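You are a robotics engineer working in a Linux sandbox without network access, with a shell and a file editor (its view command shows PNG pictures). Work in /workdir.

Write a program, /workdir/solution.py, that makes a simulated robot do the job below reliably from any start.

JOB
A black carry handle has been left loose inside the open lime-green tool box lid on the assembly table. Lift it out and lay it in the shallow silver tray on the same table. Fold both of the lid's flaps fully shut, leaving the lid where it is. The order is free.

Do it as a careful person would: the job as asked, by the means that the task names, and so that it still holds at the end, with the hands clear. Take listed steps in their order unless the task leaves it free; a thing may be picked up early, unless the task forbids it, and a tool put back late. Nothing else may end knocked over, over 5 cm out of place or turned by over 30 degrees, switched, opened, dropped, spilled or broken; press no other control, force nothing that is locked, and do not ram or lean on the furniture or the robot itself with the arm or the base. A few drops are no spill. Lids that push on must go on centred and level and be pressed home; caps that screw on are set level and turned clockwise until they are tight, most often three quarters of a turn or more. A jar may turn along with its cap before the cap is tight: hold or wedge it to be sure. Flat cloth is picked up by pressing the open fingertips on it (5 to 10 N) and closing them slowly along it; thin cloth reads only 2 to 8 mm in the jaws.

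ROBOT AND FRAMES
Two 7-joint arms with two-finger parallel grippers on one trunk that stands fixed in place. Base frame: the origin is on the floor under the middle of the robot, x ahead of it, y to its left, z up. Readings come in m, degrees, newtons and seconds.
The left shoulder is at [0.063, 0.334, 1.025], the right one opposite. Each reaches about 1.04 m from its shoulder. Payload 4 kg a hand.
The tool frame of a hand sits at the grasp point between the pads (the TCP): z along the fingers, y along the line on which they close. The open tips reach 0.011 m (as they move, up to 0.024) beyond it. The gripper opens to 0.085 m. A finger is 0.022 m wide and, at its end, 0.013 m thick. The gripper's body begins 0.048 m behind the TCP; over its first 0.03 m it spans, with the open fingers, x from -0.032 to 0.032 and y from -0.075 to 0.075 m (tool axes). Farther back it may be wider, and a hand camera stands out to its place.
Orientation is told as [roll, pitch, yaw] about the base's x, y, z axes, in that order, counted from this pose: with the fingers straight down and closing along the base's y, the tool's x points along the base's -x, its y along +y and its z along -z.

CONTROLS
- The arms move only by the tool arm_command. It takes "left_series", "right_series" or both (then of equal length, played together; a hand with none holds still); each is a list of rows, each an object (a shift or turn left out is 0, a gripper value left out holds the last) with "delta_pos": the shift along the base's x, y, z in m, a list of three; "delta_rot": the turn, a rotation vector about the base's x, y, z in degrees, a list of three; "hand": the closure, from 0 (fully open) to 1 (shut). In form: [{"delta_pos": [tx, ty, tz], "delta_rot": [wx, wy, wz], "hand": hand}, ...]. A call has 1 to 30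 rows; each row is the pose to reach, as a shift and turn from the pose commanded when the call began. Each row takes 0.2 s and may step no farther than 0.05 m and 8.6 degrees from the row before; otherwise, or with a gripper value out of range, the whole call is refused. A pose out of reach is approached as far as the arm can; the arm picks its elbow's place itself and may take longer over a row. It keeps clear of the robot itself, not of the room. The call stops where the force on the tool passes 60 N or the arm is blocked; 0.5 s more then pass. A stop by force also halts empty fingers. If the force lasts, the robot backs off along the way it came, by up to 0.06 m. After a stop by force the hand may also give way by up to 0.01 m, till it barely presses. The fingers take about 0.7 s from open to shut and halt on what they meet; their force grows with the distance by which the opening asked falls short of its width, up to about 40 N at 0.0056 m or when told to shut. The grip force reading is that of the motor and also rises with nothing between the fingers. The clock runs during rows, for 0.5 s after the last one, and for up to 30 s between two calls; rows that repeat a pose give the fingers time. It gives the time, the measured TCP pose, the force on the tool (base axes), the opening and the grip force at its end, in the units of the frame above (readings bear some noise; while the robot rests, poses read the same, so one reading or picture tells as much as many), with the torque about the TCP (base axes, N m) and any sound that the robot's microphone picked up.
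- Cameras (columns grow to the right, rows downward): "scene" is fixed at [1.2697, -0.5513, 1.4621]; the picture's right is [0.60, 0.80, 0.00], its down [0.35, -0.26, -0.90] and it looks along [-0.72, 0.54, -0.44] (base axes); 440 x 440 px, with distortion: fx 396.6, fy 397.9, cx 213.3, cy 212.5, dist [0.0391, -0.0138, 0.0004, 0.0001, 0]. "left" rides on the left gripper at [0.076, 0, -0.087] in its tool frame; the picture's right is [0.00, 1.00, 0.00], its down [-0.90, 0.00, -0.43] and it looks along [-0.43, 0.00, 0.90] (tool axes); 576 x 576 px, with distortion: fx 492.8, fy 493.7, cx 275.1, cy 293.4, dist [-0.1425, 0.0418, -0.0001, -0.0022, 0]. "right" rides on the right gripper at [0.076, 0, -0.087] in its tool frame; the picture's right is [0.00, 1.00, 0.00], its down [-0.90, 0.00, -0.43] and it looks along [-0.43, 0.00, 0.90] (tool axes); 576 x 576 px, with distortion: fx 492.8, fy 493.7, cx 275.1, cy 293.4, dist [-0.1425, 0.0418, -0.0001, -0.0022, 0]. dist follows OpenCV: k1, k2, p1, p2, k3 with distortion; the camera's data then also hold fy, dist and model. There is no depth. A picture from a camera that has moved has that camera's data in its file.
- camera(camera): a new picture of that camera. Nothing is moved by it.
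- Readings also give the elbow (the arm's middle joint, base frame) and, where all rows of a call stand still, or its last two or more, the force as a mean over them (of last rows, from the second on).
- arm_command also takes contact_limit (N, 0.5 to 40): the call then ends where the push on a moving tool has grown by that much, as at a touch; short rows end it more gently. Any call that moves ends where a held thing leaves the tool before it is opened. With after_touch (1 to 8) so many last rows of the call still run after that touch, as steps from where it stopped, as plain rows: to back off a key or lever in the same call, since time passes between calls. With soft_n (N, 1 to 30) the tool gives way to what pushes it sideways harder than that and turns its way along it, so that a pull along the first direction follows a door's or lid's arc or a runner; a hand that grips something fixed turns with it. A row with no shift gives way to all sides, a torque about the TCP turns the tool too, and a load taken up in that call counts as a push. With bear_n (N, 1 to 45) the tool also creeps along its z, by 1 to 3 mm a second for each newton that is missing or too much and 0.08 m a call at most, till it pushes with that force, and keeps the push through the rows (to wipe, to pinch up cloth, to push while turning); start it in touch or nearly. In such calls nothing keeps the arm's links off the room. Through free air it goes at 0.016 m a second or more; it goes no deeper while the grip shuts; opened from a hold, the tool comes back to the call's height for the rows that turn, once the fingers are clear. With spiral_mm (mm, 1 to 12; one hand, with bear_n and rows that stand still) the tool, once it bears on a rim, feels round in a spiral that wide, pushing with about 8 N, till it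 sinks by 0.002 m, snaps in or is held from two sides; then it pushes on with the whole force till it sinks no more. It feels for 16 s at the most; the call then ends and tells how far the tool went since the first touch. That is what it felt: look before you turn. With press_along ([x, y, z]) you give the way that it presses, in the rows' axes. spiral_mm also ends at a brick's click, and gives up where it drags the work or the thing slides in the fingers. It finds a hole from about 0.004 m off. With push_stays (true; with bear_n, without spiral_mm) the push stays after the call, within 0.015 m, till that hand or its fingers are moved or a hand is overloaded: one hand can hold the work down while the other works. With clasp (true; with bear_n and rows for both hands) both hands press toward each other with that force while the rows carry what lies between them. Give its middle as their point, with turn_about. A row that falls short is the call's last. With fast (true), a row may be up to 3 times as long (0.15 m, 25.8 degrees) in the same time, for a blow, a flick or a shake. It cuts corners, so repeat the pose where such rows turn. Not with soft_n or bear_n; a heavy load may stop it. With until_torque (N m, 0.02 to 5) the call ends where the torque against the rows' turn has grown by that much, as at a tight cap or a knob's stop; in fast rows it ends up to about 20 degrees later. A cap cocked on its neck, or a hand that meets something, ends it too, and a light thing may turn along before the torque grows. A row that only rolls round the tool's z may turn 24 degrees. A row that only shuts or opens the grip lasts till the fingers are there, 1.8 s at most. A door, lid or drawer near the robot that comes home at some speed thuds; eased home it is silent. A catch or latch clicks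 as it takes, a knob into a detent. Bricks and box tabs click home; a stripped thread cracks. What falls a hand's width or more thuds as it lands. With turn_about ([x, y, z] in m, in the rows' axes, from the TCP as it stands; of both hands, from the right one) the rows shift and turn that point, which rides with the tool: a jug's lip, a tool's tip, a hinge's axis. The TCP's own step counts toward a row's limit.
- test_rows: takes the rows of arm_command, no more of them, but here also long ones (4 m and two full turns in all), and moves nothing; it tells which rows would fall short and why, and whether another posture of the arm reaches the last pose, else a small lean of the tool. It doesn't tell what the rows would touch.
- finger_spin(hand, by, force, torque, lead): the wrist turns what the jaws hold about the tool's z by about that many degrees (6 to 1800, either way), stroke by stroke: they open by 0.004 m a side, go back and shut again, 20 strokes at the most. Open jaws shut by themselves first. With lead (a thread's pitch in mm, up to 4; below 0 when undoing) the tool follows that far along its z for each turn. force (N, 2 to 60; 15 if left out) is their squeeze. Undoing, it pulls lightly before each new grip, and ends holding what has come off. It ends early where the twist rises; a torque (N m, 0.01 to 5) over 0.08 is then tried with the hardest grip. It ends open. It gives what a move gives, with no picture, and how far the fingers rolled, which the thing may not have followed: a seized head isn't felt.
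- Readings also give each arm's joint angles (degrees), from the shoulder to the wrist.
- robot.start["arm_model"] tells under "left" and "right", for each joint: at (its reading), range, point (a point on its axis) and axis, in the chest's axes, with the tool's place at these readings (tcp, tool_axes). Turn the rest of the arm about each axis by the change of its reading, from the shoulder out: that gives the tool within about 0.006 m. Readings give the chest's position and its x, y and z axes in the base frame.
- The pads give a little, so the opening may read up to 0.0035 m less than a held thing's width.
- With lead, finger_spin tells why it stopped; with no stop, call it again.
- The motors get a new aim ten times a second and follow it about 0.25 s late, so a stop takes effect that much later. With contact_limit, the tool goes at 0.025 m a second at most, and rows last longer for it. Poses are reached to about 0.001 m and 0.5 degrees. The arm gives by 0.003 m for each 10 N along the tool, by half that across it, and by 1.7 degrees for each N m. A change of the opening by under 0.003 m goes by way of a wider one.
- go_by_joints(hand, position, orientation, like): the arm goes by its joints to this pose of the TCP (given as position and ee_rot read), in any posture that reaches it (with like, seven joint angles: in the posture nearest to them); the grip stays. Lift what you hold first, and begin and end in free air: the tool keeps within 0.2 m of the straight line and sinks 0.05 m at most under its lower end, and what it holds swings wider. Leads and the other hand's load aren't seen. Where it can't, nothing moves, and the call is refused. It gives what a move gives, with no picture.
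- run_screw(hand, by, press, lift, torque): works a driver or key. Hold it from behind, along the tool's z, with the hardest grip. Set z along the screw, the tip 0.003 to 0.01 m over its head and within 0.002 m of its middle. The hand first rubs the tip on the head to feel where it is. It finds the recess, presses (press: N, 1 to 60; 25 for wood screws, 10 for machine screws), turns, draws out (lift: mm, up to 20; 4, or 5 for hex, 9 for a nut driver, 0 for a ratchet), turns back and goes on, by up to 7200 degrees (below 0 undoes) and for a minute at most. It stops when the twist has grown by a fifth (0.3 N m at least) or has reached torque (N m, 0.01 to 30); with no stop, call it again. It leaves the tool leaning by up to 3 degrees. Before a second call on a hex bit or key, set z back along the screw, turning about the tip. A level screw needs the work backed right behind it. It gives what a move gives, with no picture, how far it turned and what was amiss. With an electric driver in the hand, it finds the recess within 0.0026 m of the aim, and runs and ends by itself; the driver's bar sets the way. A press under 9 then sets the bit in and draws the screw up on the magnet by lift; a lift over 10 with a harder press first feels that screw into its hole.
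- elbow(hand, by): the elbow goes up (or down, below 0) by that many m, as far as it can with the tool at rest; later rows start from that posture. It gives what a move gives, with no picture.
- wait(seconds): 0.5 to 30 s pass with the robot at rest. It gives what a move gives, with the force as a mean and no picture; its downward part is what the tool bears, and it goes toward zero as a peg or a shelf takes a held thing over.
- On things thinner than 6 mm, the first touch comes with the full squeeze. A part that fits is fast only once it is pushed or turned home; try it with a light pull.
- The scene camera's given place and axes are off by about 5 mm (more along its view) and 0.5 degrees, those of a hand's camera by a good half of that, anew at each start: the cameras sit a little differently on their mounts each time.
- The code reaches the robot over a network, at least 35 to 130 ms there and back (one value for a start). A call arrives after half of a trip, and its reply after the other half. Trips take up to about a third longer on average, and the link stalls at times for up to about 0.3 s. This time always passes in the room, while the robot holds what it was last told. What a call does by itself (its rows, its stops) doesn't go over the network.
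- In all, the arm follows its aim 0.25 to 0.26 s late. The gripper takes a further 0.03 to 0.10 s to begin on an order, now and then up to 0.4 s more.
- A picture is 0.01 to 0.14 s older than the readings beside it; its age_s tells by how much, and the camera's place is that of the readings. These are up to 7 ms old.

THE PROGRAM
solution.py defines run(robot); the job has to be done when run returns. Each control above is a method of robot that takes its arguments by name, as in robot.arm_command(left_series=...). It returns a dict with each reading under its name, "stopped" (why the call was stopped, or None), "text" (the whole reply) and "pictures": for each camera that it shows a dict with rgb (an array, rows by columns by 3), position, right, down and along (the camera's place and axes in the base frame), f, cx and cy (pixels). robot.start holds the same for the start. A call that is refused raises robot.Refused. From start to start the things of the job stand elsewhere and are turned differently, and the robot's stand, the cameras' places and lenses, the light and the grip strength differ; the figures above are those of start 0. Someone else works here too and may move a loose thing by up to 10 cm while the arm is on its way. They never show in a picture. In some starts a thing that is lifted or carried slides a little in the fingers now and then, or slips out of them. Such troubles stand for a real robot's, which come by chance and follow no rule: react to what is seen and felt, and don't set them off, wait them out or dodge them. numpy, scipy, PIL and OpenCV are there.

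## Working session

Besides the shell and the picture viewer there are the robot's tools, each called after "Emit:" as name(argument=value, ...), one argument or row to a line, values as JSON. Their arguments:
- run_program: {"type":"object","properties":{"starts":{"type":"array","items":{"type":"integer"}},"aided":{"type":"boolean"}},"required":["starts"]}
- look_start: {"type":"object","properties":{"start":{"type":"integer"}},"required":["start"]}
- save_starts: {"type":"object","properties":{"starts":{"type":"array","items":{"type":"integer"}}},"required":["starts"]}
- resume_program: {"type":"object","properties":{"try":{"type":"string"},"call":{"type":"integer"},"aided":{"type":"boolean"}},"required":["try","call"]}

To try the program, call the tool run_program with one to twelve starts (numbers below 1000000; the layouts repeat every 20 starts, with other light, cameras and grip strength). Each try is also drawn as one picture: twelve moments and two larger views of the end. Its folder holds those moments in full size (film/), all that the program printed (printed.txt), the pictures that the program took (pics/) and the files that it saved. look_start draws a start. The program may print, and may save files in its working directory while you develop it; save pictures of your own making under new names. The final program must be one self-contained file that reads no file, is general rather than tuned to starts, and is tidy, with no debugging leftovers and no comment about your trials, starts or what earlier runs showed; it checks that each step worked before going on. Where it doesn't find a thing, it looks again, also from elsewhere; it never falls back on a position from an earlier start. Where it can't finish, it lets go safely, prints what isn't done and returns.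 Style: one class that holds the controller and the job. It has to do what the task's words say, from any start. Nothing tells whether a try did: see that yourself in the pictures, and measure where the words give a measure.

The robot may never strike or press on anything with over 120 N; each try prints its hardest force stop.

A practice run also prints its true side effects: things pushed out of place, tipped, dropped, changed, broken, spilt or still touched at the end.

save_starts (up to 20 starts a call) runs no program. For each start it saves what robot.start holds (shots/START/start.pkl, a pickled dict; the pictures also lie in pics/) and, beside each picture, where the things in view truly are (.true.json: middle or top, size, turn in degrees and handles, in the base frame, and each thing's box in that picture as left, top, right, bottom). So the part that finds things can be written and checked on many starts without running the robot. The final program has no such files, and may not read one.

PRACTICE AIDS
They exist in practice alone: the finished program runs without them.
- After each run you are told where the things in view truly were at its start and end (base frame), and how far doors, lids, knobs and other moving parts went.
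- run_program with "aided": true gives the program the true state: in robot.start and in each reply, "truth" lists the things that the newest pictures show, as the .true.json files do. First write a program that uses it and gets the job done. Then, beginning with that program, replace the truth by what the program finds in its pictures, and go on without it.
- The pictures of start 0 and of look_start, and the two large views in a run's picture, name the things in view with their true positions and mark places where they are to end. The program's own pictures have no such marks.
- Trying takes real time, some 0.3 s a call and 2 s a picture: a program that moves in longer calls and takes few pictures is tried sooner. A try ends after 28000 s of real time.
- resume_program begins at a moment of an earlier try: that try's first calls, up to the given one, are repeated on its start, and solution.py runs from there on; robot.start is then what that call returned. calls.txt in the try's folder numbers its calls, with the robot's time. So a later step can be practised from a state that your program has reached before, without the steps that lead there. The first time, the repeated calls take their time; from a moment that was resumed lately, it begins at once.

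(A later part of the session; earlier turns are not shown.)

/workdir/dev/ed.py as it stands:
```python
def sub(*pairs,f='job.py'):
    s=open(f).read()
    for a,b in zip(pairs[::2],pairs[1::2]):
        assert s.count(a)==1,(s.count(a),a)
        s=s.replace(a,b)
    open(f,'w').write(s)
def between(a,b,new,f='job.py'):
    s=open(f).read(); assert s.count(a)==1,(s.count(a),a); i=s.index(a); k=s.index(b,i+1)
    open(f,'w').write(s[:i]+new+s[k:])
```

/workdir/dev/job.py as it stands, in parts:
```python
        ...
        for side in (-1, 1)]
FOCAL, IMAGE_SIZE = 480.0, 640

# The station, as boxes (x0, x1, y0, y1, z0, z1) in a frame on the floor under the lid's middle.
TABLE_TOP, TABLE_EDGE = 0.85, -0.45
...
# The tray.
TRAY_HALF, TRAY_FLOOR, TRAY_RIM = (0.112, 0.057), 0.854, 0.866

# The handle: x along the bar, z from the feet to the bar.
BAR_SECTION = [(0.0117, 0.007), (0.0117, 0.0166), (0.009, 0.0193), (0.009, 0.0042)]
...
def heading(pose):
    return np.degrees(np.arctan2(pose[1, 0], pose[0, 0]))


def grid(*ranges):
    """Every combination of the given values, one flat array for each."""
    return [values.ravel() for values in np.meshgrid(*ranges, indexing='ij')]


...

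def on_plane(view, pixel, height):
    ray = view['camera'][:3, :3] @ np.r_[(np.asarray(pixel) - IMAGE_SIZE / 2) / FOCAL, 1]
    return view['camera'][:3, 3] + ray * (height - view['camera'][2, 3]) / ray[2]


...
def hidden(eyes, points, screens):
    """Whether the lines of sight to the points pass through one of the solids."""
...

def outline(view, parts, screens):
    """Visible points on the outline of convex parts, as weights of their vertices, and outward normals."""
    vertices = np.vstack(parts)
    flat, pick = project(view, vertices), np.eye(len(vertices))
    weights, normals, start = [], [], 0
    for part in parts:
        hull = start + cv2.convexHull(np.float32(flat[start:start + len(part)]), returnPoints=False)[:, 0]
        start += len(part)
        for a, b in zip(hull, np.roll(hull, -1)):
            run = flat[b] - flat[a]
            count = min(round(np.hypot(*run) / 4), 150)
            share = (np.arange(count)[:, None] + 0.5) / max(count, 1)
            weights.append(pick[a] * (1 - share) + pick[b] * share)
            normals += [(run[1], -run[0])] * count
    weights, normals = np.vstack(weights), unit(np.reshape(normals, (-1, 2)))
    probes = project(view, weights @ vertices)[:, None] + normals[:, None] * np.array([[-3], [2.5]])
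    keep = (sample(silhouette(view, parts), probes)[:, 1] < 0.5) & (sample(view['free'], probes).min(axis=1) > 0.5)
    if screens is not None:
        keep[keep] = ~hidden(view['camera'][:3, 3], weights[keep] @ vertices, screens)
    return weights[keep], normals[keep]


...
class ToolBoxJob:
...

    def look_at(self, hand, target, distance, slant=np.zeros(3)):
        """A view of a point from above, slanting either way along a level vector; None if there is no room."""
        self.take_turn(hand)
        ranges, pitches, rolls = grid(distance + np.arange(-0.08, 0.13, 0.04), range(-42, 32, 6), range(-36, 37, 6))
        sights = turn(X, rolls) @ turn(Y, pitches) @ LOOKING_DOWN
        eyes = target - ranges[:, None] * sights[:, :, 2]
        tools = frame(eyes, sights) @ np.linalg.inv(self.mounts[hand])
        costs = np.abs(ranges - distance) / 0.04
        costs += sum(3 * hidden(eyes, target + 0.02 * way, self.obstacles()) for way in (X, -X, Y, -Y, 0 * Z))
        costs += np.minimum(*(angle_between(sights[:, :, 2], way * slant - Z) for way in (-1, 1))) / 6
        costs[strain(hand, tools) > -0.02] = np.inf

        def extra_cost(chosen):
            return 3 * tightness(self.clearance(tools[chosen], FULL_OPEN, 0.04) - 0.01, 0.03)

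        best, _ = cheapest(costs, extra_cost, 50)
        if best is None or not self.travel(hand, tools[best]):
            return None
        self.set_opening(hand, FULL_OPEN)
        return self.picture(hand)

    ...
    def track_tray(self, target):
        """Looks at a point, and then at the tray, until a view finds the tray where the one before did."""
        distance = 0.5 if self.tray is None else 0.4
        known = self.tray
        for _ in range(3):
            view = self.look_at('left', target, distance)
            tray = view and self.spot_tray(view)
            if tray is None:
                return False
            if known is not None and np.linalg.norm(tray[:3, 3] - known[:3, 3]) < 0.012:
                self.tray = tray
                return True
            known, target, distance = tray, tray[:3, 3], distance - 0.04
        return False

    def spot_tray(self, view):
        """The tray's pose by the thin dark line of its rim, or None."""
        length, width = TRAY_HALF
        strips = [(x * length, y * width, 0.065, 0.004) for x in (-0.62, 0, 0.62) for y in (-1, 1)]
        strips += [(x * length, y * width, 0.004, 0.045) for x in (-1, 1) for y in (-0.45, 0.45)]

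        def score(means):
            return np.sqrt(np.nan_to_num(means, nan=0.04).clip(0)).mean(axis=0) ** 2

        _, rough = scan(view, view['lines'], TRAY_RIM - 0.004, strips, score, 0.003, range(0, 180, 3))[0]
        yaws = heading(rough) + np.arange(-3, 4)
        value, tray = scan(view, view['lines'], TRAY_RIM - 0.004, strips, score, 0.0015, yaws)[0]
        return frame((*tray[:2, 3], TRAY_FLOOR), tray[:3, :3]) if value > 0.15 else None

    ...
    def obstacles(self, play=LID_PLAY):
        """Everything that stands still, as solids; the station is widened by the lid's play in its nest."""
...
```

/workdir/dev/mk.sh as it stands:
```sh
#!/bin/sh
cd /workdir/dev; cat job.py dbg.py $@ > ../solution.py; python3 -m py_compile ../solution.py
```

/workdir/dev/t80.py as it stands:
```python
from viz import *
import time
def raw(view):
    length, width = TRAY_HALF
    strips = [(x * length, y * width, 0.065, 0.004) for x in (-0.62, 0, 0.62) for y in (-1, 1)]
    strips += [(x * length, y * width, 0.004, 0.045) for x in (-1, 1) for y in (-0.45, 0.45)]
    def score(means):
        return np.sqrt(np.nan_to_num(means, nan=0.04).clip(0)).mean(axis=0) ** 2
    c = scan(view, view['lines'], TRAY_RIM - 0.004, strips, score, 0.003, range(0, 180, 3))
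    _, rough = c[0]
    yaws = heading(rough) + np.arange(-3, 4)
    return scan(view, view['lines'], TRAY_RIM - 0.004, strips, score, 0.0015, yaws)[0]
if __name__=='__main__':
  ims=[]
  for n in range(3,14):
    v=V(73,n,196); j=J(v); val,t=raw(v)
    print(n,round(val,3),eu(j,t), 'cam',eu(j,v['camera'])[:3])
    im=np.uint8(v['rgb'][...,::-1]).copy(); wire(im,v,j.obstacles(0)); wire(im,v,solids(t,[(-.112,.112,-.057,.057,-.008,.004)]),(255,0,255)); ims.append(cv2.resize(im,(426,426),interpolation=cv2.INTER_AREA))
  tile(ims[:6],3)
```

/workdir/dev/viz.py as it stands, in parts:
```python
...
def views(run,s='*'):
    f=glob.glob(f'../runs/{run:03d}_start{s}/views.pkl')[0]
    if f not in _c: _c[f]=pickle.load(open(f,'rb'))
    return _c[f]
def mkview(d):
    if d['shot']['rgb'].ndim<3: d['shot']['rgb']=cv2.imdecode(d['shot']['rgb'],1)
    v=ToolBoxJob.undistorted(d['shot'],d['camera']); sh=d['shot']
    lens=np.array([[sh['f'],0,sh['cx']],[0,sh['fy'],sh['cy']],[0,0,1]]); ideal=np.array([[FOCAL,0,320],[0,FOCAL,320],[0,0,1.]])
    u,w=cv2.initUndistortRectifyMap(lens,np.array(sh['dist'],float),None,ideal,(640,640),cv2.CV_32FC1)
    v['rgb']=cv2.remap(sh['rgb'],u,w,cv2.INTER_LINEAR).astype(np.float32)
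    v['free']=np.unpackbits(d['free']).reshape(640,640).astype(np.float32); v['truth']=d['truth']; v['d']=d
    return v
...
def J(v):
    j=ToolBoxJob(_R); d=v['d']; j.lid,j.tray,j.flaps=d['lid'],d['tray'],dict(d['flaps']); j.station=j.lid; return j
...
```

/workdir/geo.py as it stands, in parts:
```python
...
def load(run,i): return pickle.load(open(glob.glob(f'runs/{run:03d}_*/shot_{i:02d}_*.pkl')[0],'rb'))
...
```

View /workdir/v/a.png

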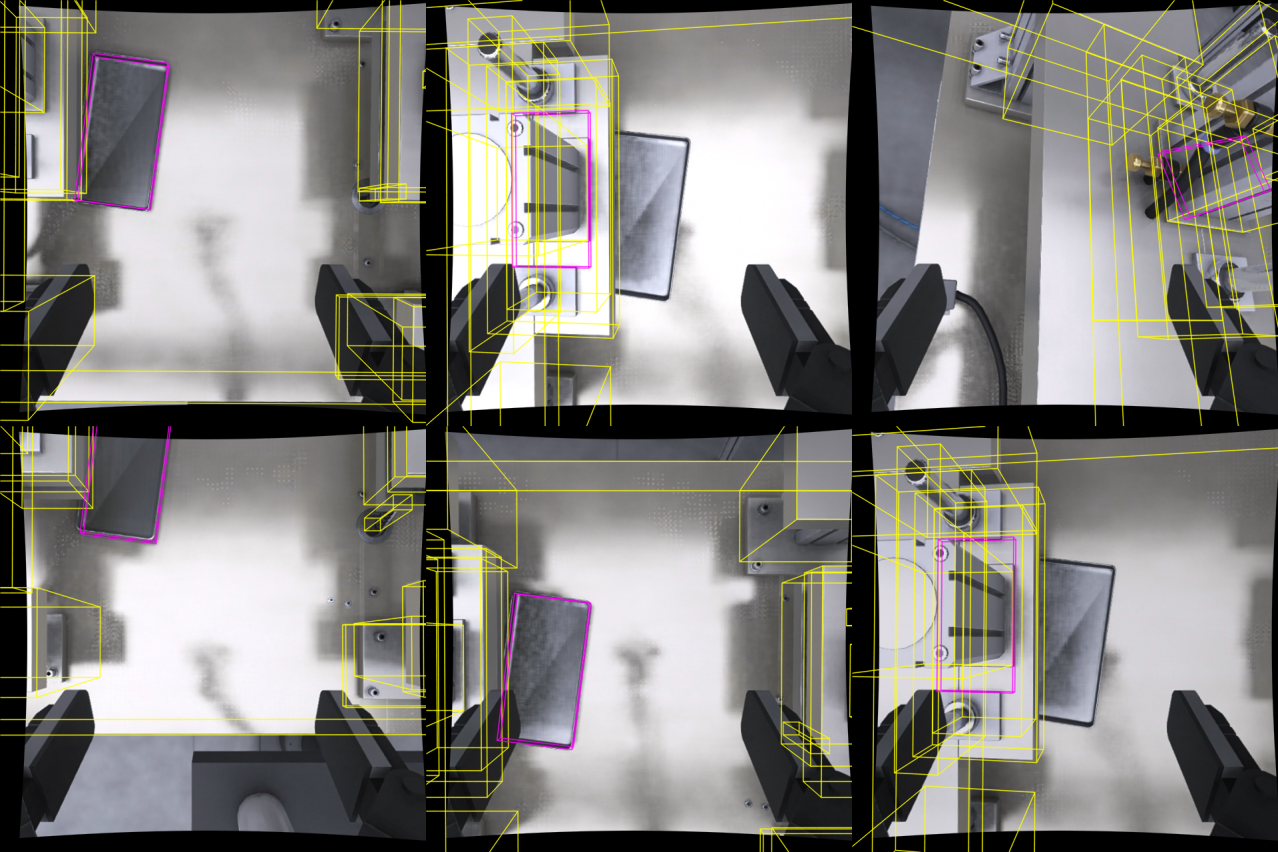

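```bash
cd /workdir/dev; cp job.py job_073.py; cat ed.py; cat > e80.py <<'E'
from ed import *
sub('''def on_plane(view, pixel, height):
    ray = view['camera'][:3, :3] @ np.r_[(np.asarray(pixel) - IMAGE_SIZE / 2) / FOCAL, 1]
    return view['camera'][:3, 3] + ray * (height - view['camera'][2, 3]) / ray[2]
''','''def on_plane(view, pixels, height):
    rays = (np.asarray(pixels) - IMAGE_SIZE / 2) / FOCAL @ view['camera'][:3, :2].T + view['camera'][:3, 2]
    return view['camera'][:3, 3] + rays * (height - view['camera'][2, 3]) / rays[..., 2:]
''')
sub('''TRAY_HALF, TRAY_FLOOR, TRAY_RIM = (0.112, 0.057), 0.854, 0.866
''','''TRAY_HALF, TRAY_FLOOR, TRAY_RIM = (0.112, 0.057), 0.854, 0.866
TRAY_MARKS = np.array([(x, y, 0.012) for x in (-0.112, 0, 0.112) for y in (-0.057, 0, 0.057)])
''')
sub('''FOCAL, IMAGE_SIZE = 480.0, 640
''','''FOCAL, IMAGE_SIZE = 480.0, 640
POINT_MARKS = 0.02 * np.array([X, -X, Y, -Y, 0 * Z])
''')
sub('''    def look_at(self, hand, target, distance, slant=np.zeros(3)):
        """A view of a point from above, slanting either way along a level vector; None if there is no room."""
''','''    def look_at(self, hand, target, distance, slant=np.zeros(3), marks=POINT_MARKS):
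        """A view of a point and the marks round it, slanting either way along a level vector; None without room."""
''')
sub('''        costs += sum(3 * hidden(eyes, target + 0.02 * way, self.obstacles()) for way in (X, -X, Y, -Y, 0 * Z))
''','''        costs += sum(3 * hidden(eyes, target + mark, self.obstacles()) for mark in marks)
''')
sub('''            view = self.look_at('left', target, distance)
''','''            marks = POINT_MARKS if known is None else TRAY_MARKS @ known[:3, :3].T
            view = self.look_at('left', target, distance, marks=marks)
''')
sub('''        """The tray's pose by the thin dark line of its rim, or None."""
        length, width = TRAY_HALF
''','''        """The tray's pose by the thin dark line of its rim, or None. Only the open table counts."""
        rows, columns = grid(*[np.arange(2, IMAGE_SIZE, 5)] * 2)
        covered = hidden(view['camera'][:3, 3], on_plane(view, np.c_[columns, rows], TRAY_RIM), self.obstacles(0))
        view = dict(view, free=np.float32(view['free'] * np.kron(~covered.reshape(IMAGE_SIZE // 5, -1), np.ones((5, 5)))))
        length, width = TRAY_HALF
''')
E
python3 e80.py; diff job_073.py job.py | head -60; ls ../runs/*/views.pkl | wc -l; ls ../runs/*/views.pkl | cut -d/ -f3 | cut -c1-3 | uniq -c | tr '\n' ' '
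```

```text
def sub(*pairs,f='job.py'):
    s=open(f).read()
    for a,b in zip(pairs[::2],pairs[1::2]):
        assert s.count(a)==1,(s.count(a),a)
        s=s.replace(a,b)
    open(f,'w').write(s)
def between(a,b,new,f='job.py'):
    s=open(f).read(); assert s.count(a)==1,(s.count(a),a); i=s.index(a); k=s.index(b,i+1)
    open(f,'w').write(s[:i]+new+s[k:])
31a32
> POINT_MARKS = 0.02 * np.array([X, -X, Y, -Y, 0 * Z])
80a82
> TRAY_MARKS = np.array([(x, y, 0.012) for x in (-0.112, 0, 0.112) for y in (-0.057, 0, 0.057)])
296,298c298,300
< def on_plane(view, pixel, height):
<     ray = view['camera'][:3, :3] @ np.r_[(np.asarray(pixel) - IMAGE_SIZE / 2) / FOCAL, 1]
<     return view['camera'][:3, 3] + ray * (height - view['camera'][2, 3]) / ray[2]
---
> def on_plane(view, pixels, height):
>     rays = (np.asarray(pixels) - IMAGE_SIZE / 2) / FOCAL @ view['camera'][:3, :2].T + view['camera'][:3, 2]
>     return view['camera'][:3, 3] + rays * (height - view['camera'][2, 3]) / rays[..., 2:]
713,714c715,716
<     def look_at(self, hand, target, distance, slant=np.zeros(3)):
<         """A view of a point from above, slanting either way along a level vector; None if there is no room."""
---
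>     def look_at(self, hand, target, distance, slant=np.zeros(3), marks=POINT_MARKS):
>         """A view of a point and the marks round it, slanting either way along a level vector; None without room."""
721c723
<         costs += sum(3 * hidden(eyes, target + 0.02 * way, self.obstacles()) for way in (X, -X, Y, -Y, 0 * Z))
---
>         costs += sum(3 * hidden(eyes, target + mark, self.obstacles()) for mark in marks)
807c809,810
<             view = self.look_at('left', target, distance)
---
>             marks = POINT_MARKS if known is None else TRAY_MARKS @ known[:3, :3].T
>             view = self.look_at('left', target, distance, marks=marks)
818c821,824
<         """The tray's pose by the thin dark line of its rim, or None."""
---
>         """The tray's pose by the thin dark line of its rim, or None. Only the open table counts."""
>         rows, columns = grid(*[np.arange(2, IMAGE_SIZE, 5)] * 2)
>         covered = hidden(view['camera'][:3, 3], on_plane(view, np.c_[columns, rows], TRAY_RIM), self.obstacles(0))
>         view = dict(view, free=np.float32(view['free'] * np.kron(~covered.reshape(IMAGE_SIZE // 5, -1), np.ones((5, 5)))))
179
      1 015       6 016       2 017       1 018       1 019       1 020       6 021       4 022       1 023       1 024       6 025       1 026       1 027       1 028       1 029       1 030       1 031       1 032       4 033       1 034       8 035       1 036       1 037       1 039       1 040       1 041       7 042       4 043       8 044       1 045       1 046       1 048       1 049       1 050       1 051       8 052       6 053       1 054       8 055       1 057       2 059       1 060       1 061       8 062       1 063       6 064      12 065      10 066      10 067       4 069       4 070       4 071       6 072       6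 073 
```

```bash
cd /workdir/dev; cat > e81.py <<'E'
from ed import *
between('''        rows, columns = grid(*[np.arange(2, IMAGE_SIZE, 5)] * 2)''','''        length, width = TRAY_HALF''','''        view = open_part(view, TRAY_RIM, self.obstacles(0))
''')
sub('''def outline(view, parts, screens):''','''def open_part(view, height, screens):
    """The view without the pixels in which solids hide a level plane."""
    rows, columns = grid(*[np.arange(2, IMAGE_SIZE, 5)] * 2)
    covered = hidden(view['camera'][:3, 3], on_plane(view, np.c_[columns, rows], height), screens)
    return dict(view, free=view['free'] * ~covered.reshape(IMAGE_SIZE // 5, -1).repeat(5, 0).repeat(5, 1))


def outline(view, parts, screens):''')
E
python3 e81.py
cat > t81.py <<'E'
from viz import *
import viz, re, sys, time
from t80 import raw
from multiprocessing import Pool
def one(f):
    out=[]; run,s=re.search(r'(\d+)_start(\d+)',f).groups()
    try: vs=pickle.load(open(f,'rb')); log=open(f[:-9]+'log.txt').read().split('\n')
    except Exception: return out
    tr=[d['truth']['weighing tray'] for d in vs if 'weighing tray' in d['truth']]
    if not tr: return out
    true=np.array(tr[0].get('centre',tr[0].get('top')))[:2]; tyaw=tr[0]['yaw']
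    last=0; idx=[]
    for l in log:
        m=re.match(r'#\d+ v(\d+) (\w+)',l)
        if not m: continue
        if m.group(2)=='track_tray': idx+=list(range(last,int(m.group(1))))
        if m.group(2) not in ('travel','look_at'): last=int(m.group(1))
    idx=[n for n in idx if vs[n]['hand']=='left']
    for n in idx[:2]+idx[2:][-1:] if s!='196' else idx:
        v=mkview(vs[n]); j=J(v); r=[]
        for view in (v,open_part(v,TRAY_RIM,j.obstacles(0))):
            val,t=raw(view); r+=[round(val,3),round(float(np.linalg.norm(t[:2,3]-true)),4),round(float((heading(t)-tyaw+90)%180-90),1)]
        out.append((run,s,n,*r))
    return out
if __name__=='__main__':
    cv2.setNumThreads(1)
    fs=[f for f in sorted(glob.glob('../runs/*/views.pkl')) if int(f.split('/')[2][:3])>=62]
    with Pool(2) as p: res=sum(p.map(one,fs,1),[])
    pickle.dump(res,open('t81.pkl','wb')); print(len(res))
E
time timeout 570 python3 t81.py
```

```text
230
real	7m10.246s
user	12m17.637s
sys	0m58.933s
```

```bash
cd /workdir/dev; python3 - <<'E'
import pickle,numpy as np
R=pickle.load(open('t81.pkl','rb'))
a=np.array([r[3:] for r in R])
for name,k in (('old',0),('new',3)):
    good=a[:,k+1]<0.012
    print(name,'good',good.sum(),'score pct',np.percentile(a[good,k],[0,2,10,50]).round(3),'err pct',np.percentile(a[good,k+1],[50,90,100]),'yaw',np.abs(a[good,k+2]).max(),'bad scores',np.sort(a[~good,k]))
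for r in R:
    if r[4]>0.008 or r[7]>0.008 or r[6]<0.2: print(r)
E
```

```text
old good 220 score pct [0.143 0.218 0.275 0.446] err pct [0.0019 0.0031 0.0057] yaw 1.0 bad scores [0.139 0.148 0.149 0.15  0.172 0.186 0.188 0.191 0.192 0.326]
new good 224 score pct [0.116 0.224 0.245 0.445] err pct [0.0019 0.0033 0.0057] yaw 2.0 bad scores [0.076 0.083 0.083 0.084 0.086 0.312]
('066', '170', 47, 0.326, 0.0711, -11.0, 0.312, 0.0711, -11.0)
('072', '196', 4, 0.192, 0.1339, 8.0, 0.224, 0.0033, 0.0)
('072', '196', 5, 0.148, 0.2597, -52.0, 0.084, 0.3109, 59.0)
('072', '196', 6, 0.144, 0.0023, 0.0, 0.12, 0.0038, 0.0)
('073', '196', 4, 0.191, 0.1344, 8.0, 0.233, 0.0033, 1.0)
('073', '196', 5, 0.15, 0.2238, -61.0, 0.083, 0.3097, 58.0)
('073', '196', 6, 0.143, 0.0022, 1.0, 0.116, 0.0048, 0.0)
('073', '196', 8, 0.188, 0.137, 8.0, 0.227, 0.0035, 0.0)
('073', '196', 9, 0.172, 0.1865, -58.0, 0.086, 0.3127, 22.0)
('073', '196', 11, 0.186, 0.1321, 8.0, 0.224, 0.0036, 1.0)
('073', '196', 12, 0.149, 0.3718, -89.0, 0.083, 0.31, 57.0)
('073', '196', 13, 0.139, 0.7499, 8.0, 0.076, 0.4862, 87.0)
```

```bash
cd /workdir/dev && ./mk.sh && awk 'length>120' job.py | wc -l; python3 -m pyflakes job.py 2>&1 | head
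```

```text
0
python3.13: No module named pyflakes
```

Emit:
run_program(
  starts=[236,256,276,240,223,239,222,224,238,232,229,233],
)

```text
start 236: the program ran to its end; ended at 277 s after 102 calls; force stops 0; side effects: none; picture: runs/074_start236/film.png
truly, at the start (base frame, m): carry handle middle [0.64, -0.255, 0.97], turned -90.0 degrees; weighing tray top [0.67, 0.557, 0.854], turned 172.0 degrees; left flap of lid number one middle [0.703, -0.205, 1.03], turned to 91.0 degrees (shut 0.0, open 98.0); right flap of lid number one middle [0.703, -0.453, 1.03], turned to 88.0 degrees (shut 0.0, open 98.0); left closing rod middle [0.548, -0.168, 0.981], turned to -0.0 degrees (shut 0.0, open 80.0)
truly, at the end (base frame, m): carry handle middle [0.67, 0.541, 0.875], turned -97.0 degrees; weighing tray top [0.67, 0.557, 0.854], turned 172.0 degrees; left flap of lid number one middle [0.703, -0.25, 0.986], turned to -0.0 degrees (shut 0.0, open 98.0); right flap of lid number one middle [0.703, -0.409, 0.986], turned to -0.0 degrees (shut 0.0, open 98.0); left closing rod middle [0.548, -0.168, 0.981], turned to -0.0 degrees (shut 0.0, open 80.0); right closing rod middle [0.548, -0.493, 0.981], turned to -0.0 degrees (shut 0.0, open 80.0); tool box lid number one middle [0.702, -0.329, 0.967], turned -90.0 degrees
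truly, parts that move: left flap of lid number one turns from 0 (shut) to 98 (open) degrees: 91 at the start, -0 to 91 on the way, -0 at the end; right flap of lid number one turns from 0 (shut) to 98 (open) degrees: 88 at the start, -0 to 88 on the way, -0 at the end; left closing rod turns from 0 (shut) to 80 (open) degrees: -0 at the start, -0 to -0 on the way, -0 at the end; right closing rod turns from 0 (shut) to 80 (open) degrees: -0 at the start, -0 to -0 on the way, -0 at the end; left press ram slides from 0 (shut) to 50 (open) mm: 0 at the start, 0 to 0 on the way, 0 at the end; right press ram slides from 0 (shut) to 50 (open) mm: 0 at the start, 0 to 0 on the way, 0 at the end
Done.

start 256: the program ran to its end; ended at 367 s after 133 calls; force stops 0; side effects: none; picture: runs/074_start256/film.png
truly, at the start (base frame, m): carry handle middle [0.64, -0.255, 0.97], turned -90.0 degrees; left flap of lid number one middle [0.703, -0.205, 1.03], turned to 91.0 degrees (shut 0.0, open 98.0); right flap of lid number one middle [0.703, -0.453, 1.03], turned to 88.0 degrees (shut 0.0, open 98.0); left closing rod middle [0.548, -0.168, 0.981], turned to -0.0 degrees (shut 0.0, open 80.0); right closing rod middle [0.548, -0.493, 0.981], turned to -0.0 degrees (shut 0.0, open 80.0); right press ram middle [0.678, 0.164, 0.948], slid to 0.0 (shut 0.0, open 0.05); tool box lid number one middle [0.702, -0.329, 0.967], turned -90.0 degrees
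truly, at the end (base frame, m): carry handle middle [0.671, 0.543, 0.875], turned -97.0 degrees; weighing tray top [0.67, 0.557, 0.854], turned 172.0 degrees; left flap of lid number one middle [0.703, -0.25, 0.986], turned to -0.0 degrees (shut 0.0, open 98.0); right flap of lid number one middle [0.703, -0.409, 0.986], turned to -0.0 degrees (shut 0.0, open 98.0); left closing rod middle [0.548, -0.168, 0.981], turned to -0.0 degrees (shut 0.0, open 80.0); right closing rod middle [0.548, -0.493, 0.981], turned to -0.0 degrees (shut 0.0, open 80.0); tool box lid number one middle [0.702, -0.329, 0.967], turned -90.0 degrees
truly, parts that move: left flap of lid number one turns from 0 (shut) to 98 (open) degrees: 91 at the start, -0 to 91.1 on the way, -0 at the end; right flap of lid number one turns from 0 (shut) to 98 (open) degrees: 88 at the start, -0 to 88 on the way, -0 at the end; left closing rod turns from 0 (shut) to 80 (open) degrees: -0 at the start, -0 to -0 on the way, -0 at the end; right closing rod turns from 0 (shut) to 80 (open) degrees: -0 at the start, -0 to -0 on the way, -0 at the end; right press ram slides from 0 (shut) to 50 (open) mm: 0 at the start, 0 to 0 on the way, 0 at the end; left press ram slides from 0 (shut) to 50 (open) mm: 0 at the start, 0 to 0 on the way, 0 at the end
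Done.

start 276: the program ran to its end; ended at 396 s after 137 calls; force stops 0; side effects: none; picture: runs/074_start276/film.png
truly, at the start (base frame, m): carry handle middle [0.64, -0.255, 0.97], turned -90.0 degrees; weighing tray top [0.67, 0.557, 0.854], turned 172.0 degrees; left flap of lid number one middle [0.703, -0.205, 1.03], turned to 91.0 degrees (shut 0.0, open 98.0); right flap of lid number one middle [0.703, -0.453, 1.03], turned to 88.0 degrees (shut 0.0, open 98.0); left closing rod middle [0.548, -0.168, 0.981], turned to -0.0 degrees (shut 0.0, open 80.0); right press ram middle [0.678, 0.164, 0.948], slid to 0.0 (shut 0.0, open 0.05)
truly, at the end (base frame, m): carry handle middle [0.671, 0.553, 0.868], turned 83.0 degrees; weighing tray top [0.67, 0.557, 0.854], turned 172.0 degrees; left flap of lid number one middle [0.704, -0.249, 0.986], turned to -0.0 degrees (shut 0.0, open 98.0); right flap of lid number one middle [0.703, -0.408, 0.986], turned to -0.0 degrees (shut 0.0, open 98.0); left closing rod middle [0.548, -0.168, 0.981], turned to -0.0 degrees (shut 0.0, open 80.0); right closing rod middle [0.548, -0.493, 0.981], turned to -0.0 degrees (shut 0.0, open 80.0); tool box lid number one middle [0.702, -0.328, 0.967], turned -90.0 degrees
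truly, parts that move: left flap of lid number one turns from 0 (shut) to 98 (open) degrees: 91 at the start, -0 to 92.6 on the way, -0 at the end; right flap of lid number one turns from 0 (shut) to 98 (open) degrees: 88 at the start, -0 to 88.2 on the way, -0 at the end; left closing rod turns from 0 (shut) to 80 (open) degrees: -0 at the start, -0 to -0 on the way, -0 at the end; right press ram slides from 0 (shut) to 50 (open) mm: 0 at the start, 0 to 0 on the way, 0 at the end; right closing rod turns from 0 (shut) to 80 (open) degrees: -0 at the start, -0 to -0 on the way, -0 at the end; left press ram slides from 0 (shut) to 50 (open) mm: 0 at the start, 0 to 0 on the way, 0 at the end
Done.

start 240: the program ran to its end; ended at 353 s after 129 calls; force stops 0; side effects: none; picture: runs/074_start240/film.png
truly, at the start (base frame, m): carry handle middle [0.64, -0.205, 0.97], turned -90.0 degrees; left flap of lid number one middle [0.703, -0.155, 1.03], turned to 91.0 degrees (shut 0.0, open 98.0); right flap of lid number one middle [0.703, -0.403, 1.03], turned to 88.0 degrees (shut 0.0, open 98.0); right closing rod middle [0.548, -0.443, 0.981], turned to -0.0 degrees (shut 0.0, open 80.0); left closing rod middle [0.548, -0.118, 0.981], turned to -0.0 degrees (shut 0.0, open 80.0); tool box lid number one middle [0.702, -0.279, 0.967], turned -90.0 degrees
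truly, at the end (base frame, m): carry handle middle [0.62, 0.574, 0.875], turned -116.0 degrees; weighing tray top [0.624, 0.587, 0.854], turned -27.0 degrees; left flap of lid number one middle [0.703, -0.201, 0.986], turned to -0.0 degrees (shut 0.0, open 98.0); right flap of lid number one middle [0.703, -0.36, 0.986], turned to -0.0 degrees (shut 0.0, open 98.0); right closing rod middle [0.548, -0.443, 0.981], turned to -0.0 degrees (shut 0.0, open 80.0); left closing rod middle [0.548, -0.118, 0.981], turned to -0.0 degrees (shut 0.0, open 80.0); tool box lid number one middle [0.702, -0.279, 0.967], turned -90.0 degrees; right press ram middle [0.678, 0.214, 0.948], slid to 0.0 (shut 0.0, open 0.05)
truly, parts that move: left flap of lid number one turns from 0 (shut) to 98 (open) degrees: 91 at the start, -0 to 91.1 on the way, -0 at the end; right flap of lid number one turns from 0 (shut) to 98 (open) degrees: 88 at the start, -0 to 88 on the way, -0 at the end; right closing rod turns from 0 (shut) to 80 (open) degrees: -0 at the start, -0 to -0 on the way, -0 at the end; left closing rod turns from 0 (shut) to 80 (open) degrees: -0 at the start, -0 to -0 on the way, -0 at the end; right press ram slides from 0 (shut) to 50 (open) mm: 0 at the start, 0 to 0 on the way, 0 at the end; left press ram slides from 0 (shut) to 50 (open) mm: 0 at the start, 0 to 0 on the way, 0 at the end
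Done.

start 223: the program ran to its end; ended at 266 s after 100 calls; force stops 0; side effects: none; picture: runs/074_start223/film.png
truly, at the start (base frame, m): carry handle middle [0.69, -0.255, 0.97], turned -90.0 degrees; weighing tray top [0.796, 0.527, 0.854], turned 142.0 degrees; left flap of lid number one middle [0.753, -0.205, 1.03], turned to 91.0 degrees (shut 0.0, open 98.0); right flap of lid number one middle [0.753, -0.453, 1.03], turned to 88.0 degrees (shut 0.0, open 98.0); left closing rod middle [0.598, -0.168, 0.981], turned to -0.0 degrees (shut 0.0, open 80.0); right press ram middle [0.728, 0.164, 0.948], slid to 0.0 (shut 0.0, open 0.05)
truly, at the end (base frame, m): carry handle middle [0.793, 0.521, 0.875], turned -128.0 degrees; weighing tray top [0.796, 0.527, 0.854], turned 142.0 degrees; left flap of lid number one middle [0.753, -0.252, 0.986], turned to -0.0 degrees (shut 0.0, open 98.0); right flap of lid number one middle [0.753, -0.411, 0.986], turned to -0.0 degrees (shut 0.0, open 98.0); left closing rod middle [0.598, -0.168, 0.981], turned to -0.0 degrees (shut 0.0, open 80.0); right closing rod middle [0.598, -0.493, 0.981], turned to -0.0 degrees (shut 0.0, open 80.0); tool box lid number one middle [0.752, -0.331, 0.967], turned -90.0 degrees
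truly, parts that move: left flap of lid number one turns from 0 (shut) to 98 (open) degrees: 91 at the start, -0 to 91 on the way, -0 at the end; right flap of lid number one turns from 0 (shut) to 98 (open) degrees: 88 at the start, -0 to 88 on the way, -0 at the end; left closing rod turns from 0 (shut) to 80 (open) degrees: -0 at the start, -0 to -0 on the way, -0 at the end; right press ram slides from 0 (shut) to 50 (open) mm: 0 at the start, 0 to 0 on the way, 0 at the end; right closing rod turns from 0 (shut) to 80 (open) degrees: -0 at the start, -0 to -0 on the way, -0 at the end; left press ram slides from 0 (shut) to 50 (open) mm: 0 at the start, 0 to 0 on the way, 0 at the end
Done.

start 239: the program ran to its end; ended at 358 s after 122 calls; force stops 0; side effects: none; picture: runs/074_start239/film.png
truly, at the start (base frame, m): carry handle middle [0.59, -0.205, 0.97], turned -90.0 degrees; weighing tray top [0.593, 0.341, 0.854], turned -164.0 degrees; left flap of lid number one middle [0.653, -0.155, 1.03], turned to 91.0 degrees (shut 0.0, open 98.0); right flap of lid number one middle [0.653, -0.403, 1.03], turned to 88.0 degrees (shut 0.0, open 98.0); left closing rod middle [0.498, -0.117, 0.981], turned to -0.0 degrees (shut 0.0, open 80.0); right closing rod middle [0.498, -0.443, 0.981], turned to -0.0 degrees (shut 0.0, open 80.0); tool box lid number one middle [0.652, -0.279, 0.967], turned -90.0 degrees; right press ram middle [0.628, 0.214, 0.948], slid to 0.0 (shut 0.0, open 0.05)
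truly, at the end (base frame, m): carry handle middle [0.594, 0.343, 0.868], turned -73.0 degrees; weighing tray top [0.593, 0.341, 0.854], turned -164.0 degrees; left flap of lid number one middle [0.653, -0.201, 0.986], turned to -0.0 degrees (shut 0.0, open 98.0); right flap of lid number one middle [0.653, -0.36, 0.986], turned to -0.0 degrees (shut 0.0, open 98.0); right closing rod middle [0.498, -0.443, 0.981], turned to -0.0 degrees (shut 0.0, open 80.0); left closing rod middle [0.498, -0.117, 0.981], turned to -0.0 degrees (shut 0.0, open 80.0); tool box lid number one middle [0.652, -0.279, 0.967], turned -90.0 degrees; right press ram middle [0.628, 0.214, 0.948], slid to 0.0 (shut 0.0, open 0.05); weighing tray middle [0.593, 0.341, 0.858], turned -164.0 degrees
truly, parts that move: left flap of lid number one turns from 0 (shut) to 98 (open) degrees: 91 at the start, -0 to 91 on the way, -0 at the end; right flap of lid number one turns from 0 (shut) to 98 (open) degrees: 88 at the start, -0 to 88.1 on the way, -0 at the end; left closing rod turns from 0 (shut) to 80 (open) degrees: -0 at the start, -0 to -0 on the way, -0 at the end; right closing rod turns from 0 (shut) to 80 (open) degrees: -0 at the start, -0 to -0 on the way, -0 at the end; right press ram slides from 0 (shut) to 50 (open) mm: 0 at the start, 0 to 0 on the way, 0 at the end; left press ram slides from 0 (shut) to 50 (open) mm: 0 at the start, 0 to 0 on the way, 0 at the end
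Done.

start 222: the program ran to its end; ended at 317 s after 114 calls; force stops 0; side effects: none; picture: runs/074_start222/film.png
truly, at the start (base frame, m): carry handle middle [0.65, -0.155, 0.97], turned -90.0 degrees; weighing tray top [0.417, 0.401, 0.854], turned -165.0 degrees; left flap of lid number one middle [0.713, -0.105, 1.03], turned to 91.0 degrees (shut 0.0, open 98.0); right flap of lid number one middle [0.713, -0.353, 1.03], turned to 88.0 degrees (shut 0.0, open 98.0); right closing rod middle [0.548, -0.393, 0.981], turned to -0.0 degrees (shut 0.0, open 80.0); left closing rod middle [0.548, -0.068, 0.981], turned to -0.0 degrees (shut 0.0, open 80.0); tool box lid number one middle [0.712, -0.229, 0.967], turned -90.0 degrees
truly, at the end (base frame, m): carry handle middle [0.408, 0.404, 0.875], turned -75.0 degrees; weighing tray top [0.417, 0.401, 0.854], turned -165.0 degrees; left flap of lid number one middle [0.713, -0.15, 0.986], turned to -0.0 degrees (shut 0.0, open 98.0); right flap of lid number one middle [0.713, -0.309, 0.986], turned to -0.0 degrees (shut 0.0, open 98.0); right closing rod middle [0.548, -0.393, 0.981], turned to -0.0 degrees (shut 0.0, open 80.0); left closing rod middle [0.548, -0.068, 0.981], turned to -0.0 degrees (shut 0.0, open 80.0); tool box lid number one middle [0.712, -0.229, 0.967], turned -90.0 degrees; weighing tray middle [0.417, 0.401, 0.858], turned -165.0 degrees; right press ram middle [0.678, 0.264, 0.948], slid to 0.0 (shut 0.0, open 0.05)
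truly, parts that move: left flap of lid number one turns from 0 (shut) to 98 (open) degrees: 91 at the start, -0 to 91 on the way, -0 at the end; right flap of lid number one turns from 0 (shut) to 98 (open) degrees: 88 at the start, -0 to 88 on the way, -0 at the end; right closing rod turns from 0 (shut) to 80 (open) degrees: -0 at the start, -0 to -0 on the way, -0 at the end; left closing rod turns from 0 (shut) to 80 (open) degrees: -0 at the start, -0 to -0 on the way, -0 at the end; right press ram slides from 0 (shut) to 50 (open) mm: 0 at the start, 0 to 0 on the way, 0 at the end; left press ram slides from 0 (shut) to 50 (open) mm: 0 at the start, 0 to 0 on the way, 0 at the end
Done.

start 224: the program ran to its end; ended at 256 s after 99 calls; force stops 0; side effects: none; picture: runs/074_start224/film.png
truly, at the start (base frame, m): carry handle middle [0.69, -0.155, 0.97], turned -90.0 degrees; left flap of lid number one middle [0.753, -0.105, 1.03], turned to 91.0 degrees (shut 0.0, open 98.0); right flap of lid number one middle [0.753, -0.353, 1.03], turned to 88.0 degrees (shut 0.0, open 98.0); right closing rod middle [0.598, -0.393, 0.981], turned to -0.0 degrees (shut 0.0, open 80.0); left closing rod middle [0.598, -0.068, 0.981], turned to -0.0 degrees (shut 0.0, open 80.0); tool box lid number one middle [0.752, -0.229, 0.967], turned -90.0 degrees
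truly, at the end (base frame, m): carry handle middle [0.593, 0.41, 0.875], turned -68.0 degrees; weighing tray top [0.593, 0.41, 0.854], turned -158.0 degrees; left flap of lid number one middle [0.753, -0.15, 0.986], turned to -0.0 degrees (shut 0.0, open 98.0); right flap of lid number one middle [0.753, -0.309, 0.986], turned to -0.0 degrees (shut 0.0, open 98.0); right closing rod middle [0.598, -0.393, 0.981], turned to -0.0 degrees (shut 0.0, open 80.0); left closing rod middle [0.598, -0.068, 0.981], turned to -0.0 degrees (shut 0.0, open 80.0); tool box lid number one middle [0.752, -0.229, 0.967], turned -90.0 degrees; weighing tray middle [0.593, 0.41, 0.858], turned -158.0 degrees
truly, parts that move: left flap of lid number one turns from 0 (shut) to 98 (open) degrees: 91 at the start, -0 to 91.4 on the way, -0 at the end; right flap of lid number one turns from 0 (shut) to 98 (open) degrees: 88 at the start, -0 to 88 on the way, -0 at the end; right closing rod turns from 0 (shut) to 80 (open) degrees: -0 at the start, -0 to -0 on the way, -0 at the end; left closing rod turns from 0 (shut) to 80 (open) degrees: -0 at the start, -0 to -0 on the way, -0 at the end; left press ram slides from 0 (shut) to 50 (open) mm: 0 at the start, 0 to 0 on the way, 0 at the end; right press ram slides from 0 (shut) to 50 (open) mm: 0 at the start, 0 to 0 on the way, 0 at the end
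Done.

start 238: the program ran to its end; ended at 373 s after 128 calls; force stops 0; side effects: none; picture: runs/074_start238/film.png
truly, at the start (base frame, m): carry handle middle [0.69, -0.205, 0.97], turned -90.0 degrees; left flap of lid number one middle [0.753, -0.155, 1.03], turned to 91.0 degrees (shut 0.0, open 98.0); right flap of lid number one middle [0.753, -0.403, 1.03], turned to 88.0 degrees (shut 0.0, open 98.0); left closing rod middle [0.598, -0.118, 0.981], turned to -0.0 degrees (shut 0.0, open 80.0); right closing rod middle [0.598, -0.443, 0.981], turned to -0.0 degrees (shut 0.0, open 80.0)
truly, at the end (base frame, m): carry handle middle [0.764, 0.377, 0.868], turned 110.0 degrees; weighing tray top [0.771, 0.363, 0.854], turned 20.0 degrees; left flap of lid number one middle [0.753, -0.201, 0.986], turned to -0.0 degrees (shut 0.0, open 98.0); right flap of lid number one middle [0.753, -0.36, 0.986], turned to -0.0 degrees (shut 0.0, open 98.0); right closing rod middle [0.598, -0.443, 0.981], turned to -0.0 degrees (shut 0.0, open 80.0); left closing rod middle [0.598, -0.118, 0.981], turned to -0.0 degrees (shut 0.0, open 80.0); tool box lid number one middle [0.752, -0.28, 0.967], turned -90.0 degrees
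truly, parts that move: left flap of lid number one turns from 0 (shut) to 98 (open) degrees: 91 at the start, -0 to 91.9 on the way, -0 at the end; right flap of lid number one turns from 0 (shut) to 98 (open) degrees: 88 at the start, -0 to 88 on the way, -0 at the end; left closing rod turns from 0 (shut) to 80 (open) degrees: -0 at the start, -0 to -0 on the way, -0 at the end; right closing rod turns from 0 (shut) to 80 (open) degrees: -0 at the start, -0 to -0 on the way, -0 at the end; left press ram slides from 0 (shut) to 50 (open) mm: 0 at the start, 0 to 0 on the way, 0 at the end; right press ram slides from 0 (shut) to 50 (open) mm: 0 at the start, 0 to 0 on the way, 0 at the end
Done.

start 232: the program ran to its end; ended at 271 s after 100 calls; force stops 0; side effects: none; picture: runs/074_start232/film.png
truly, at the start (base frame, m): carry handle middle [0.64, -0.255, 0.97], turned -90.0 degrees; weighing tray top [0.385, 0.428, 0.854], turned -18.0 degrees; left flap of lid number one middle [0.703, -0.205, 1.03], turned to 91.0 degrees (shut 0.0, open 98.0); right flap of lid number one middle [0.703, -0.453, 1.03], turned to 88.0 degrees (shut 0.0, open 98.0); left closing rod middle [0.548, -0.168, 0.981], turned to -0.0 degrees (shut 0.0, open 80.0); right closing rod middle [0.548, -0.493, 0.981], turned to -0.0 degrees (shut 0.0, open 80.0); right press ram middle [0.678, 0.164, 0.948], slid to 0.0 (shut 0.0, open 0.05); tool box lid number one middle [0.702, -0.329, 0.967], turned -90.0 degrees
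truly, at the end (base frame, m): carry handle middle [0.384, 0.428, 0.875], turned -108.0 degrees; weighing tray top [0.385, 0.428, 0.854], turned -18.0 degrees; left flap of lid number one middle [0.704, -0.25, 0.986], turned to -0.0 degrees (shut 0.0, open 98.0); right flap of lid number one middle [0.703, -0.409, 0.986], turned to -0.0 degrees (shut 0.0, open 98.0); left closing rod middle [0.548, -0.168, 0.981], turned to -0.0 degrees (shut 0.0, open 80.0); right closing rod middle [0.548, -0.493, 0.981], turned to -0.0 degrees (shut 0.0, open 80.0); tool box lid number one middle [0.702, -0.328, 0.967], turned -90.0 degrees; weighing tray middle [0.385, 0.428, 0.858], turned -18.0 degrees
truly, parts that move: left flap of lid number one turns from 0 (shut) to 98 (open) degrees: 91 at the start, -0 to 91 on the way, -0 at the end; right flap of lid number one turns from 0 (shut) to 98 (open) degrees: 88 at the start, -0 to 88.1 on the way, -0 at the end; left closing rod turns from 0 (shut) to 80 (open) degrees: -0 at the start, -0 to -0 on the way, -0 at the end; right closing rod turns from 0 (shut) to 80 (open) degrees: -0 at the start, -0 to -0 on the way, -0 at the end; right press ram slides from 0 (shut) to 50 (open) mm: 0 at the start, 0 to 0 on the way, 0 at the end; left press ram slides from 0 (shut) to 50 (open) mm: 0 at the start, 0 to 0 on the way, 0 at the end
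Done.

start 229: the program ran to its end; ended at 443 s after 157 calls; force stops 0; side effects: none; picture: runs/074_start229/film.png
truly, at the start (base frame, m): carry handle middle [0.699, -0.255, 0.97], turned -90.0 degrees; left flap of lid number one middle [0.762, -0.205, 1.03], turned to 91.0 degrees (shut 0.0, open 98.0); right flap of lid number one middle [0.762, -0.453, 1.03], turned to 88.0 degrees (shut 0.0, open 98.0); left closing rod middle [0.598, -0.167, 0.981], turned to -0.0 degrees (shut 0.0, open 80.0); right press ram middle [0.728, 0.164, 0.948], slid to 0.0 (shut 0.0, open 0.05)
truly, at the end (base frame, m): carry handle middle [0.528, 0.518, 0.868], turned 170.0 degrees; weighing tray top [0.53, 0.512, 0.854], turned -99.0 degrees; left flap of lid number one middle [0.762, -0.251, 0.986], turned to -0.0 degrees (shut 0.0, open 98.0); right flap of lid number one middle [0.762, -0.41, 0.986], turned to -0.0 degrees (shut 0.0, open 98.0); left closing rod middle [0.598, -0.167, 0.981], turned to -0.0 degrees (shut 0.0, open 80.0); right closing rod middle [0.598, -0.493, 0.981], turned to -0.0 degrees (shut 0.0, open 80.0); tool box lid number one middle [0.761, -0.33, 0.967], turned -90.0 degrees; weighing tray middle [0.53, 0.512, 0.858], turned -99.0 degrees
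truly, parts that move: left flap of lid number one turns from 0 (shut) to 98 (open) degrees: 91 at the start, -0 to 92.8 on the way, -0 at the end; right flap of lid number one turns from 0 (shut) to 98 (open) degrees: 88 at the start, -0 to 88 on the way, -0 at the end; left closing rod turns from 0 (shut) to 80 (open) degrees: -0 at the start, -0 to -0 on the way, -0 at the end; right press ram slides from 0 (shut) to 50 (open) mm: 0 at the start, 0 to 0 on the way, 0 at the end; right closing rod turns from 0 (shut) to 80 (open) degrees: -0 at the start, -0 to -0 on the way, -0 at the end; left press ram slides from 0 (shut) to 50 (open) mm: 0 at the start, 0 to 0 on the way, 0 at the end
Done.

start 233: the program ran to its end; ended at 351 s after 130 calls; force stops 0; side effects: none; picture: runs/074_start233/film.png
truly, at the start (base frame, m): carry handle middle [0.69, -0.255, 0.97], turned -90.0 degrees; left flap of lid number one middle [0.753, -0.205, 1.03], turned to 91.0 degrees (shut 0.0, open 98.0); right flap of lid number one middle [0.753, -0.453, 1.03], turned to 88.0 degrees (shut 0.0, open 98.0); left closing rod middle [0.598, -0.168, 0.981], turned to -0.0 degrees (shut 0.0, open 80.0); right press ram middle [0.728, 0.164, 0.948], slid to 0.0 (shut 0.0, open 0.05)
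truly, at the end (base frame, m): carry handle middle [0.562, 0.508, 0.875], turned -129.0 degrees; weighing tray top [0.559, 0.51, 0.854], turned 141.0 degrees; left flap of lid number one middle [0.753, -0.251, 0.986], turned to -0.0 degrees (shut 0.0, open 98.0); right flap of lid number one middle [0.753, -0.41, 0.986], turned to -0.0 degrees (shut 0.0, open 98.0); left closing rod middle [0.598, -0.168, 0.981], turned to -0.0 degrees (shut 0.0, open 80.0); right closing rod middle [0.598, -0.493, 0.981], turned to -0.0 degrees (shut 0.0, open 80.0); tool box lid number one middle [0.752, -0.33, 0.967], turned -90.0 degrees; weighing tray middle [0.559, 0.51, 0.858], turned 141.0 degrees
truly, parts that move: left flap of lid number one turns from 0 (shut) to 98 (open) degrees: 91 at the start, -0 to 91.3 on the way, -0 at the end; right flap of lid number one turns from 0 (shut) to 98 (open) degrees: 88 at the start, -0 to 88 on the way, -0 at the end; left closing rod turns from 0 (shut) to 80 (open) degrees: -0 at the start, -0 to -0 on the way, -0 at the end; right press ram slides from 0 (shut) to 50 (open) mm: 0 at the start, 0 to 0 on the way, 0 at the end; right closing rod turns from 0 (shut) to 80 (open) degrees: -0 at the start, -0 to -0 on the way, -0 at the end; left press ram slides from 0 (shut) to 50 (open) mm: 0 at the start, 0 to 0 on the way, 0 at the end
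Done.
```

```bash
cd /workdir; ./an 074; grep -h "track_tray" runs/074_start*/log.txt | awk '{print $5}' | sort | uniq -c; for s in 236 256 276 240 223 239 222 224 238 232 229 233; do echo -n "$s: "; grep "track_tray" runs/074_start$s/log.txt | head -1 | cut -c1-40; done; grep -h "heard" runs/074_start*/log.txt | sed 's/.*heard/heard/' | cut -c1-50 | sort | uniq -c
cat > dev/endsheet.py <<'E'
"""endsheet RUN: the last left-hand picture of each start (the tray at the end)"""
import sys,cv2,numpy as np,glob,re
ims=[]
for d in sorted(glob.glob(f'/workdir/runs/{sys.argv[1]}_start*')):
    row=[]
    for hand in ('left',):
        f=sorted(glob.glob(f'{d}/pics/*_{hand}.png'))[-1]; im=cv2.resize(cv2.imread(f),(300,300),interpolation=cv2.INTER_AREA); cv2.putText(im,d.split('start')[1],(5,20),0,0.7,(0,0,255),2); ims.append(im)
while len(ims)%4: ims.append(ims[0]*0)
cv2.imwrite('/workdir/v/a.png',np.vstack([np.hstack(ims[i:i+4]) for i in range(0,len(ims),4)]))
E
python3 dev/endsheet.py 074
```

```text
222 (-0.16,0.31,0.87) doubt nopick#46 (-0.17,0.37,0.87) (-0.30,0.63,0.87) t=316.8 [] 
223 (-0.16,0.31,0.87) (0.04,0.85,0.88) t=266.5 [] 
224 (-0.16,0.31,0.87) (-0.16,0.64,0.88) t=256.1 [] 
229 SLIP (-0.05,0.06,0.96) SLIP (-0.05,0.08,0.96) (-0.19,0.30,0.86) SLIP (-0.18,0.28,0.86) (-0.23,0.85,0.87) t=443.4 [] 
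232 (-0.16,0.31,0.87) (-0.32,0.76,0.88) t=270.7 [] 
233 doubt nopick#24 (-0.05,0.10,0.97) drag#43 (-0.08,0.08,0.97) (-0.16,0.31,0.87) (-0.19,0.84,0.88) t=351.2 [] 
236 (-0.16,0.31,0.87) (-0.03,0.87,0.88) t=277.1 [] 
238 SLIP (-0.16,0.37,0.86) (-0.16,0.37,0.86) (0.01,0.66,0.87) t=372.9 [] 
239 (-0.16,0.32,0.87) SLIP (-0.11,0.34,0.86) (-0.06,0.62,0.87) t=358.2 [] 
240 doubt nopick#24 (-0.04,0.10,0.97) drag#43 (-0.07,0.07,0.97) (-0.16,0.31,0.87) (-0.08,0.86,0.88) t=353.1 [] 
256 doubt nopick#24 (-0.06,0.11,0.97) drag#43 (-0.06,0.08,0.97) (-0.16,0.31,0.87) (-0.03,0.87,0.88) t=367.3 [] 
276 SLIP (-0.07,0.07,0.96) SLIP (-0.10,0.30,0.86) SLIP (-0.07,0.32,0.86) (-0.03,0.88,0.87) t=396.1 [] 
     41 True
236: #16 v5 track_tray -> True  [6s]
256: #16 v5 track_tray -> True  [6s]
276: #16 v5 track_tray -> True  [6s]
240: #16 v5 track_tray -> True  [6s]
223: #16 v5 track_tray -> True  [6s]
239: #16 v5 track_tray -> True  [6s]
222: #16 v5 track_tray -> True  [6s]
224: #16 v5 track_tray -> True  [6s]
238: #16 v5 track_tray -> True  [6s]
232: #16 v5 track_tray -> True  [6s]
229: #16 v5 track_tray -> True  [6s]
233: #16 v5 track_tray -> True  [6s]
      1 heard: thud'] T[-0.003, 0.031, 1.014, 0, -12, 33] 
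      1 heard: thud'] T[-0.004, -0.027, 1.015, 0, -12, -33
      1 heard: thud'] T[-0.004, -0.028, 1.015, 0, -12, -33
      1 heard: thud'] T[-0.004, 0.029, 1.014, 0, -12, 33] 
      1 heard: thud'] T[-0.004, 0.031, 1.015, 0, -12, 33] 
      1 heard: thud'] T[-0.005, -0.028, 1.014, 0, -12, -33
      1 heard: thud'] T[-0.005, -0.028, 1.015, 0, -12, -33
      1 heard: thud'] T[-0.005, -0.029, 1.015, 0, -12, -33
      1 heard: thud'] T[-0.005, 0.029, 1.014, 0, -12, 33] 
      1 heard: thud'] T[-0.006, 0.029, 1.016, 0, -12, 33] 
      1 heard: thud'] T[-0.006, 0.03, 1.014, 0, -12, 33] F
      1 heard: thud'] T[-0.006, 0.03, 1.015, 0, -12, 33] F
      1 heard: thud'] T[-0.068, 0.076, 1.14, 0, 0, 20] F=[
      1 heard: thud'] T[-0.105, 0.171, 1.182, 3, -22, 15] 
      1 heard: thud'] T[-0.131, 0.297, 0.979, 94, 0, 0] F=
      1 heard: thud'] T[-0.159, 0.298, 1.119, 0, 0, 0] F=[
      1 heard: thud'] T[-0.161, 0.307, 0.938, 0, 0, 20] F=
      1 heard: thud'] T[-0.161, 0.462, 1.16, 5, -22, -2] F
      1 heard: thud'] T[-0.183, 0.314, 1.178, -8, -22, 0] 
```

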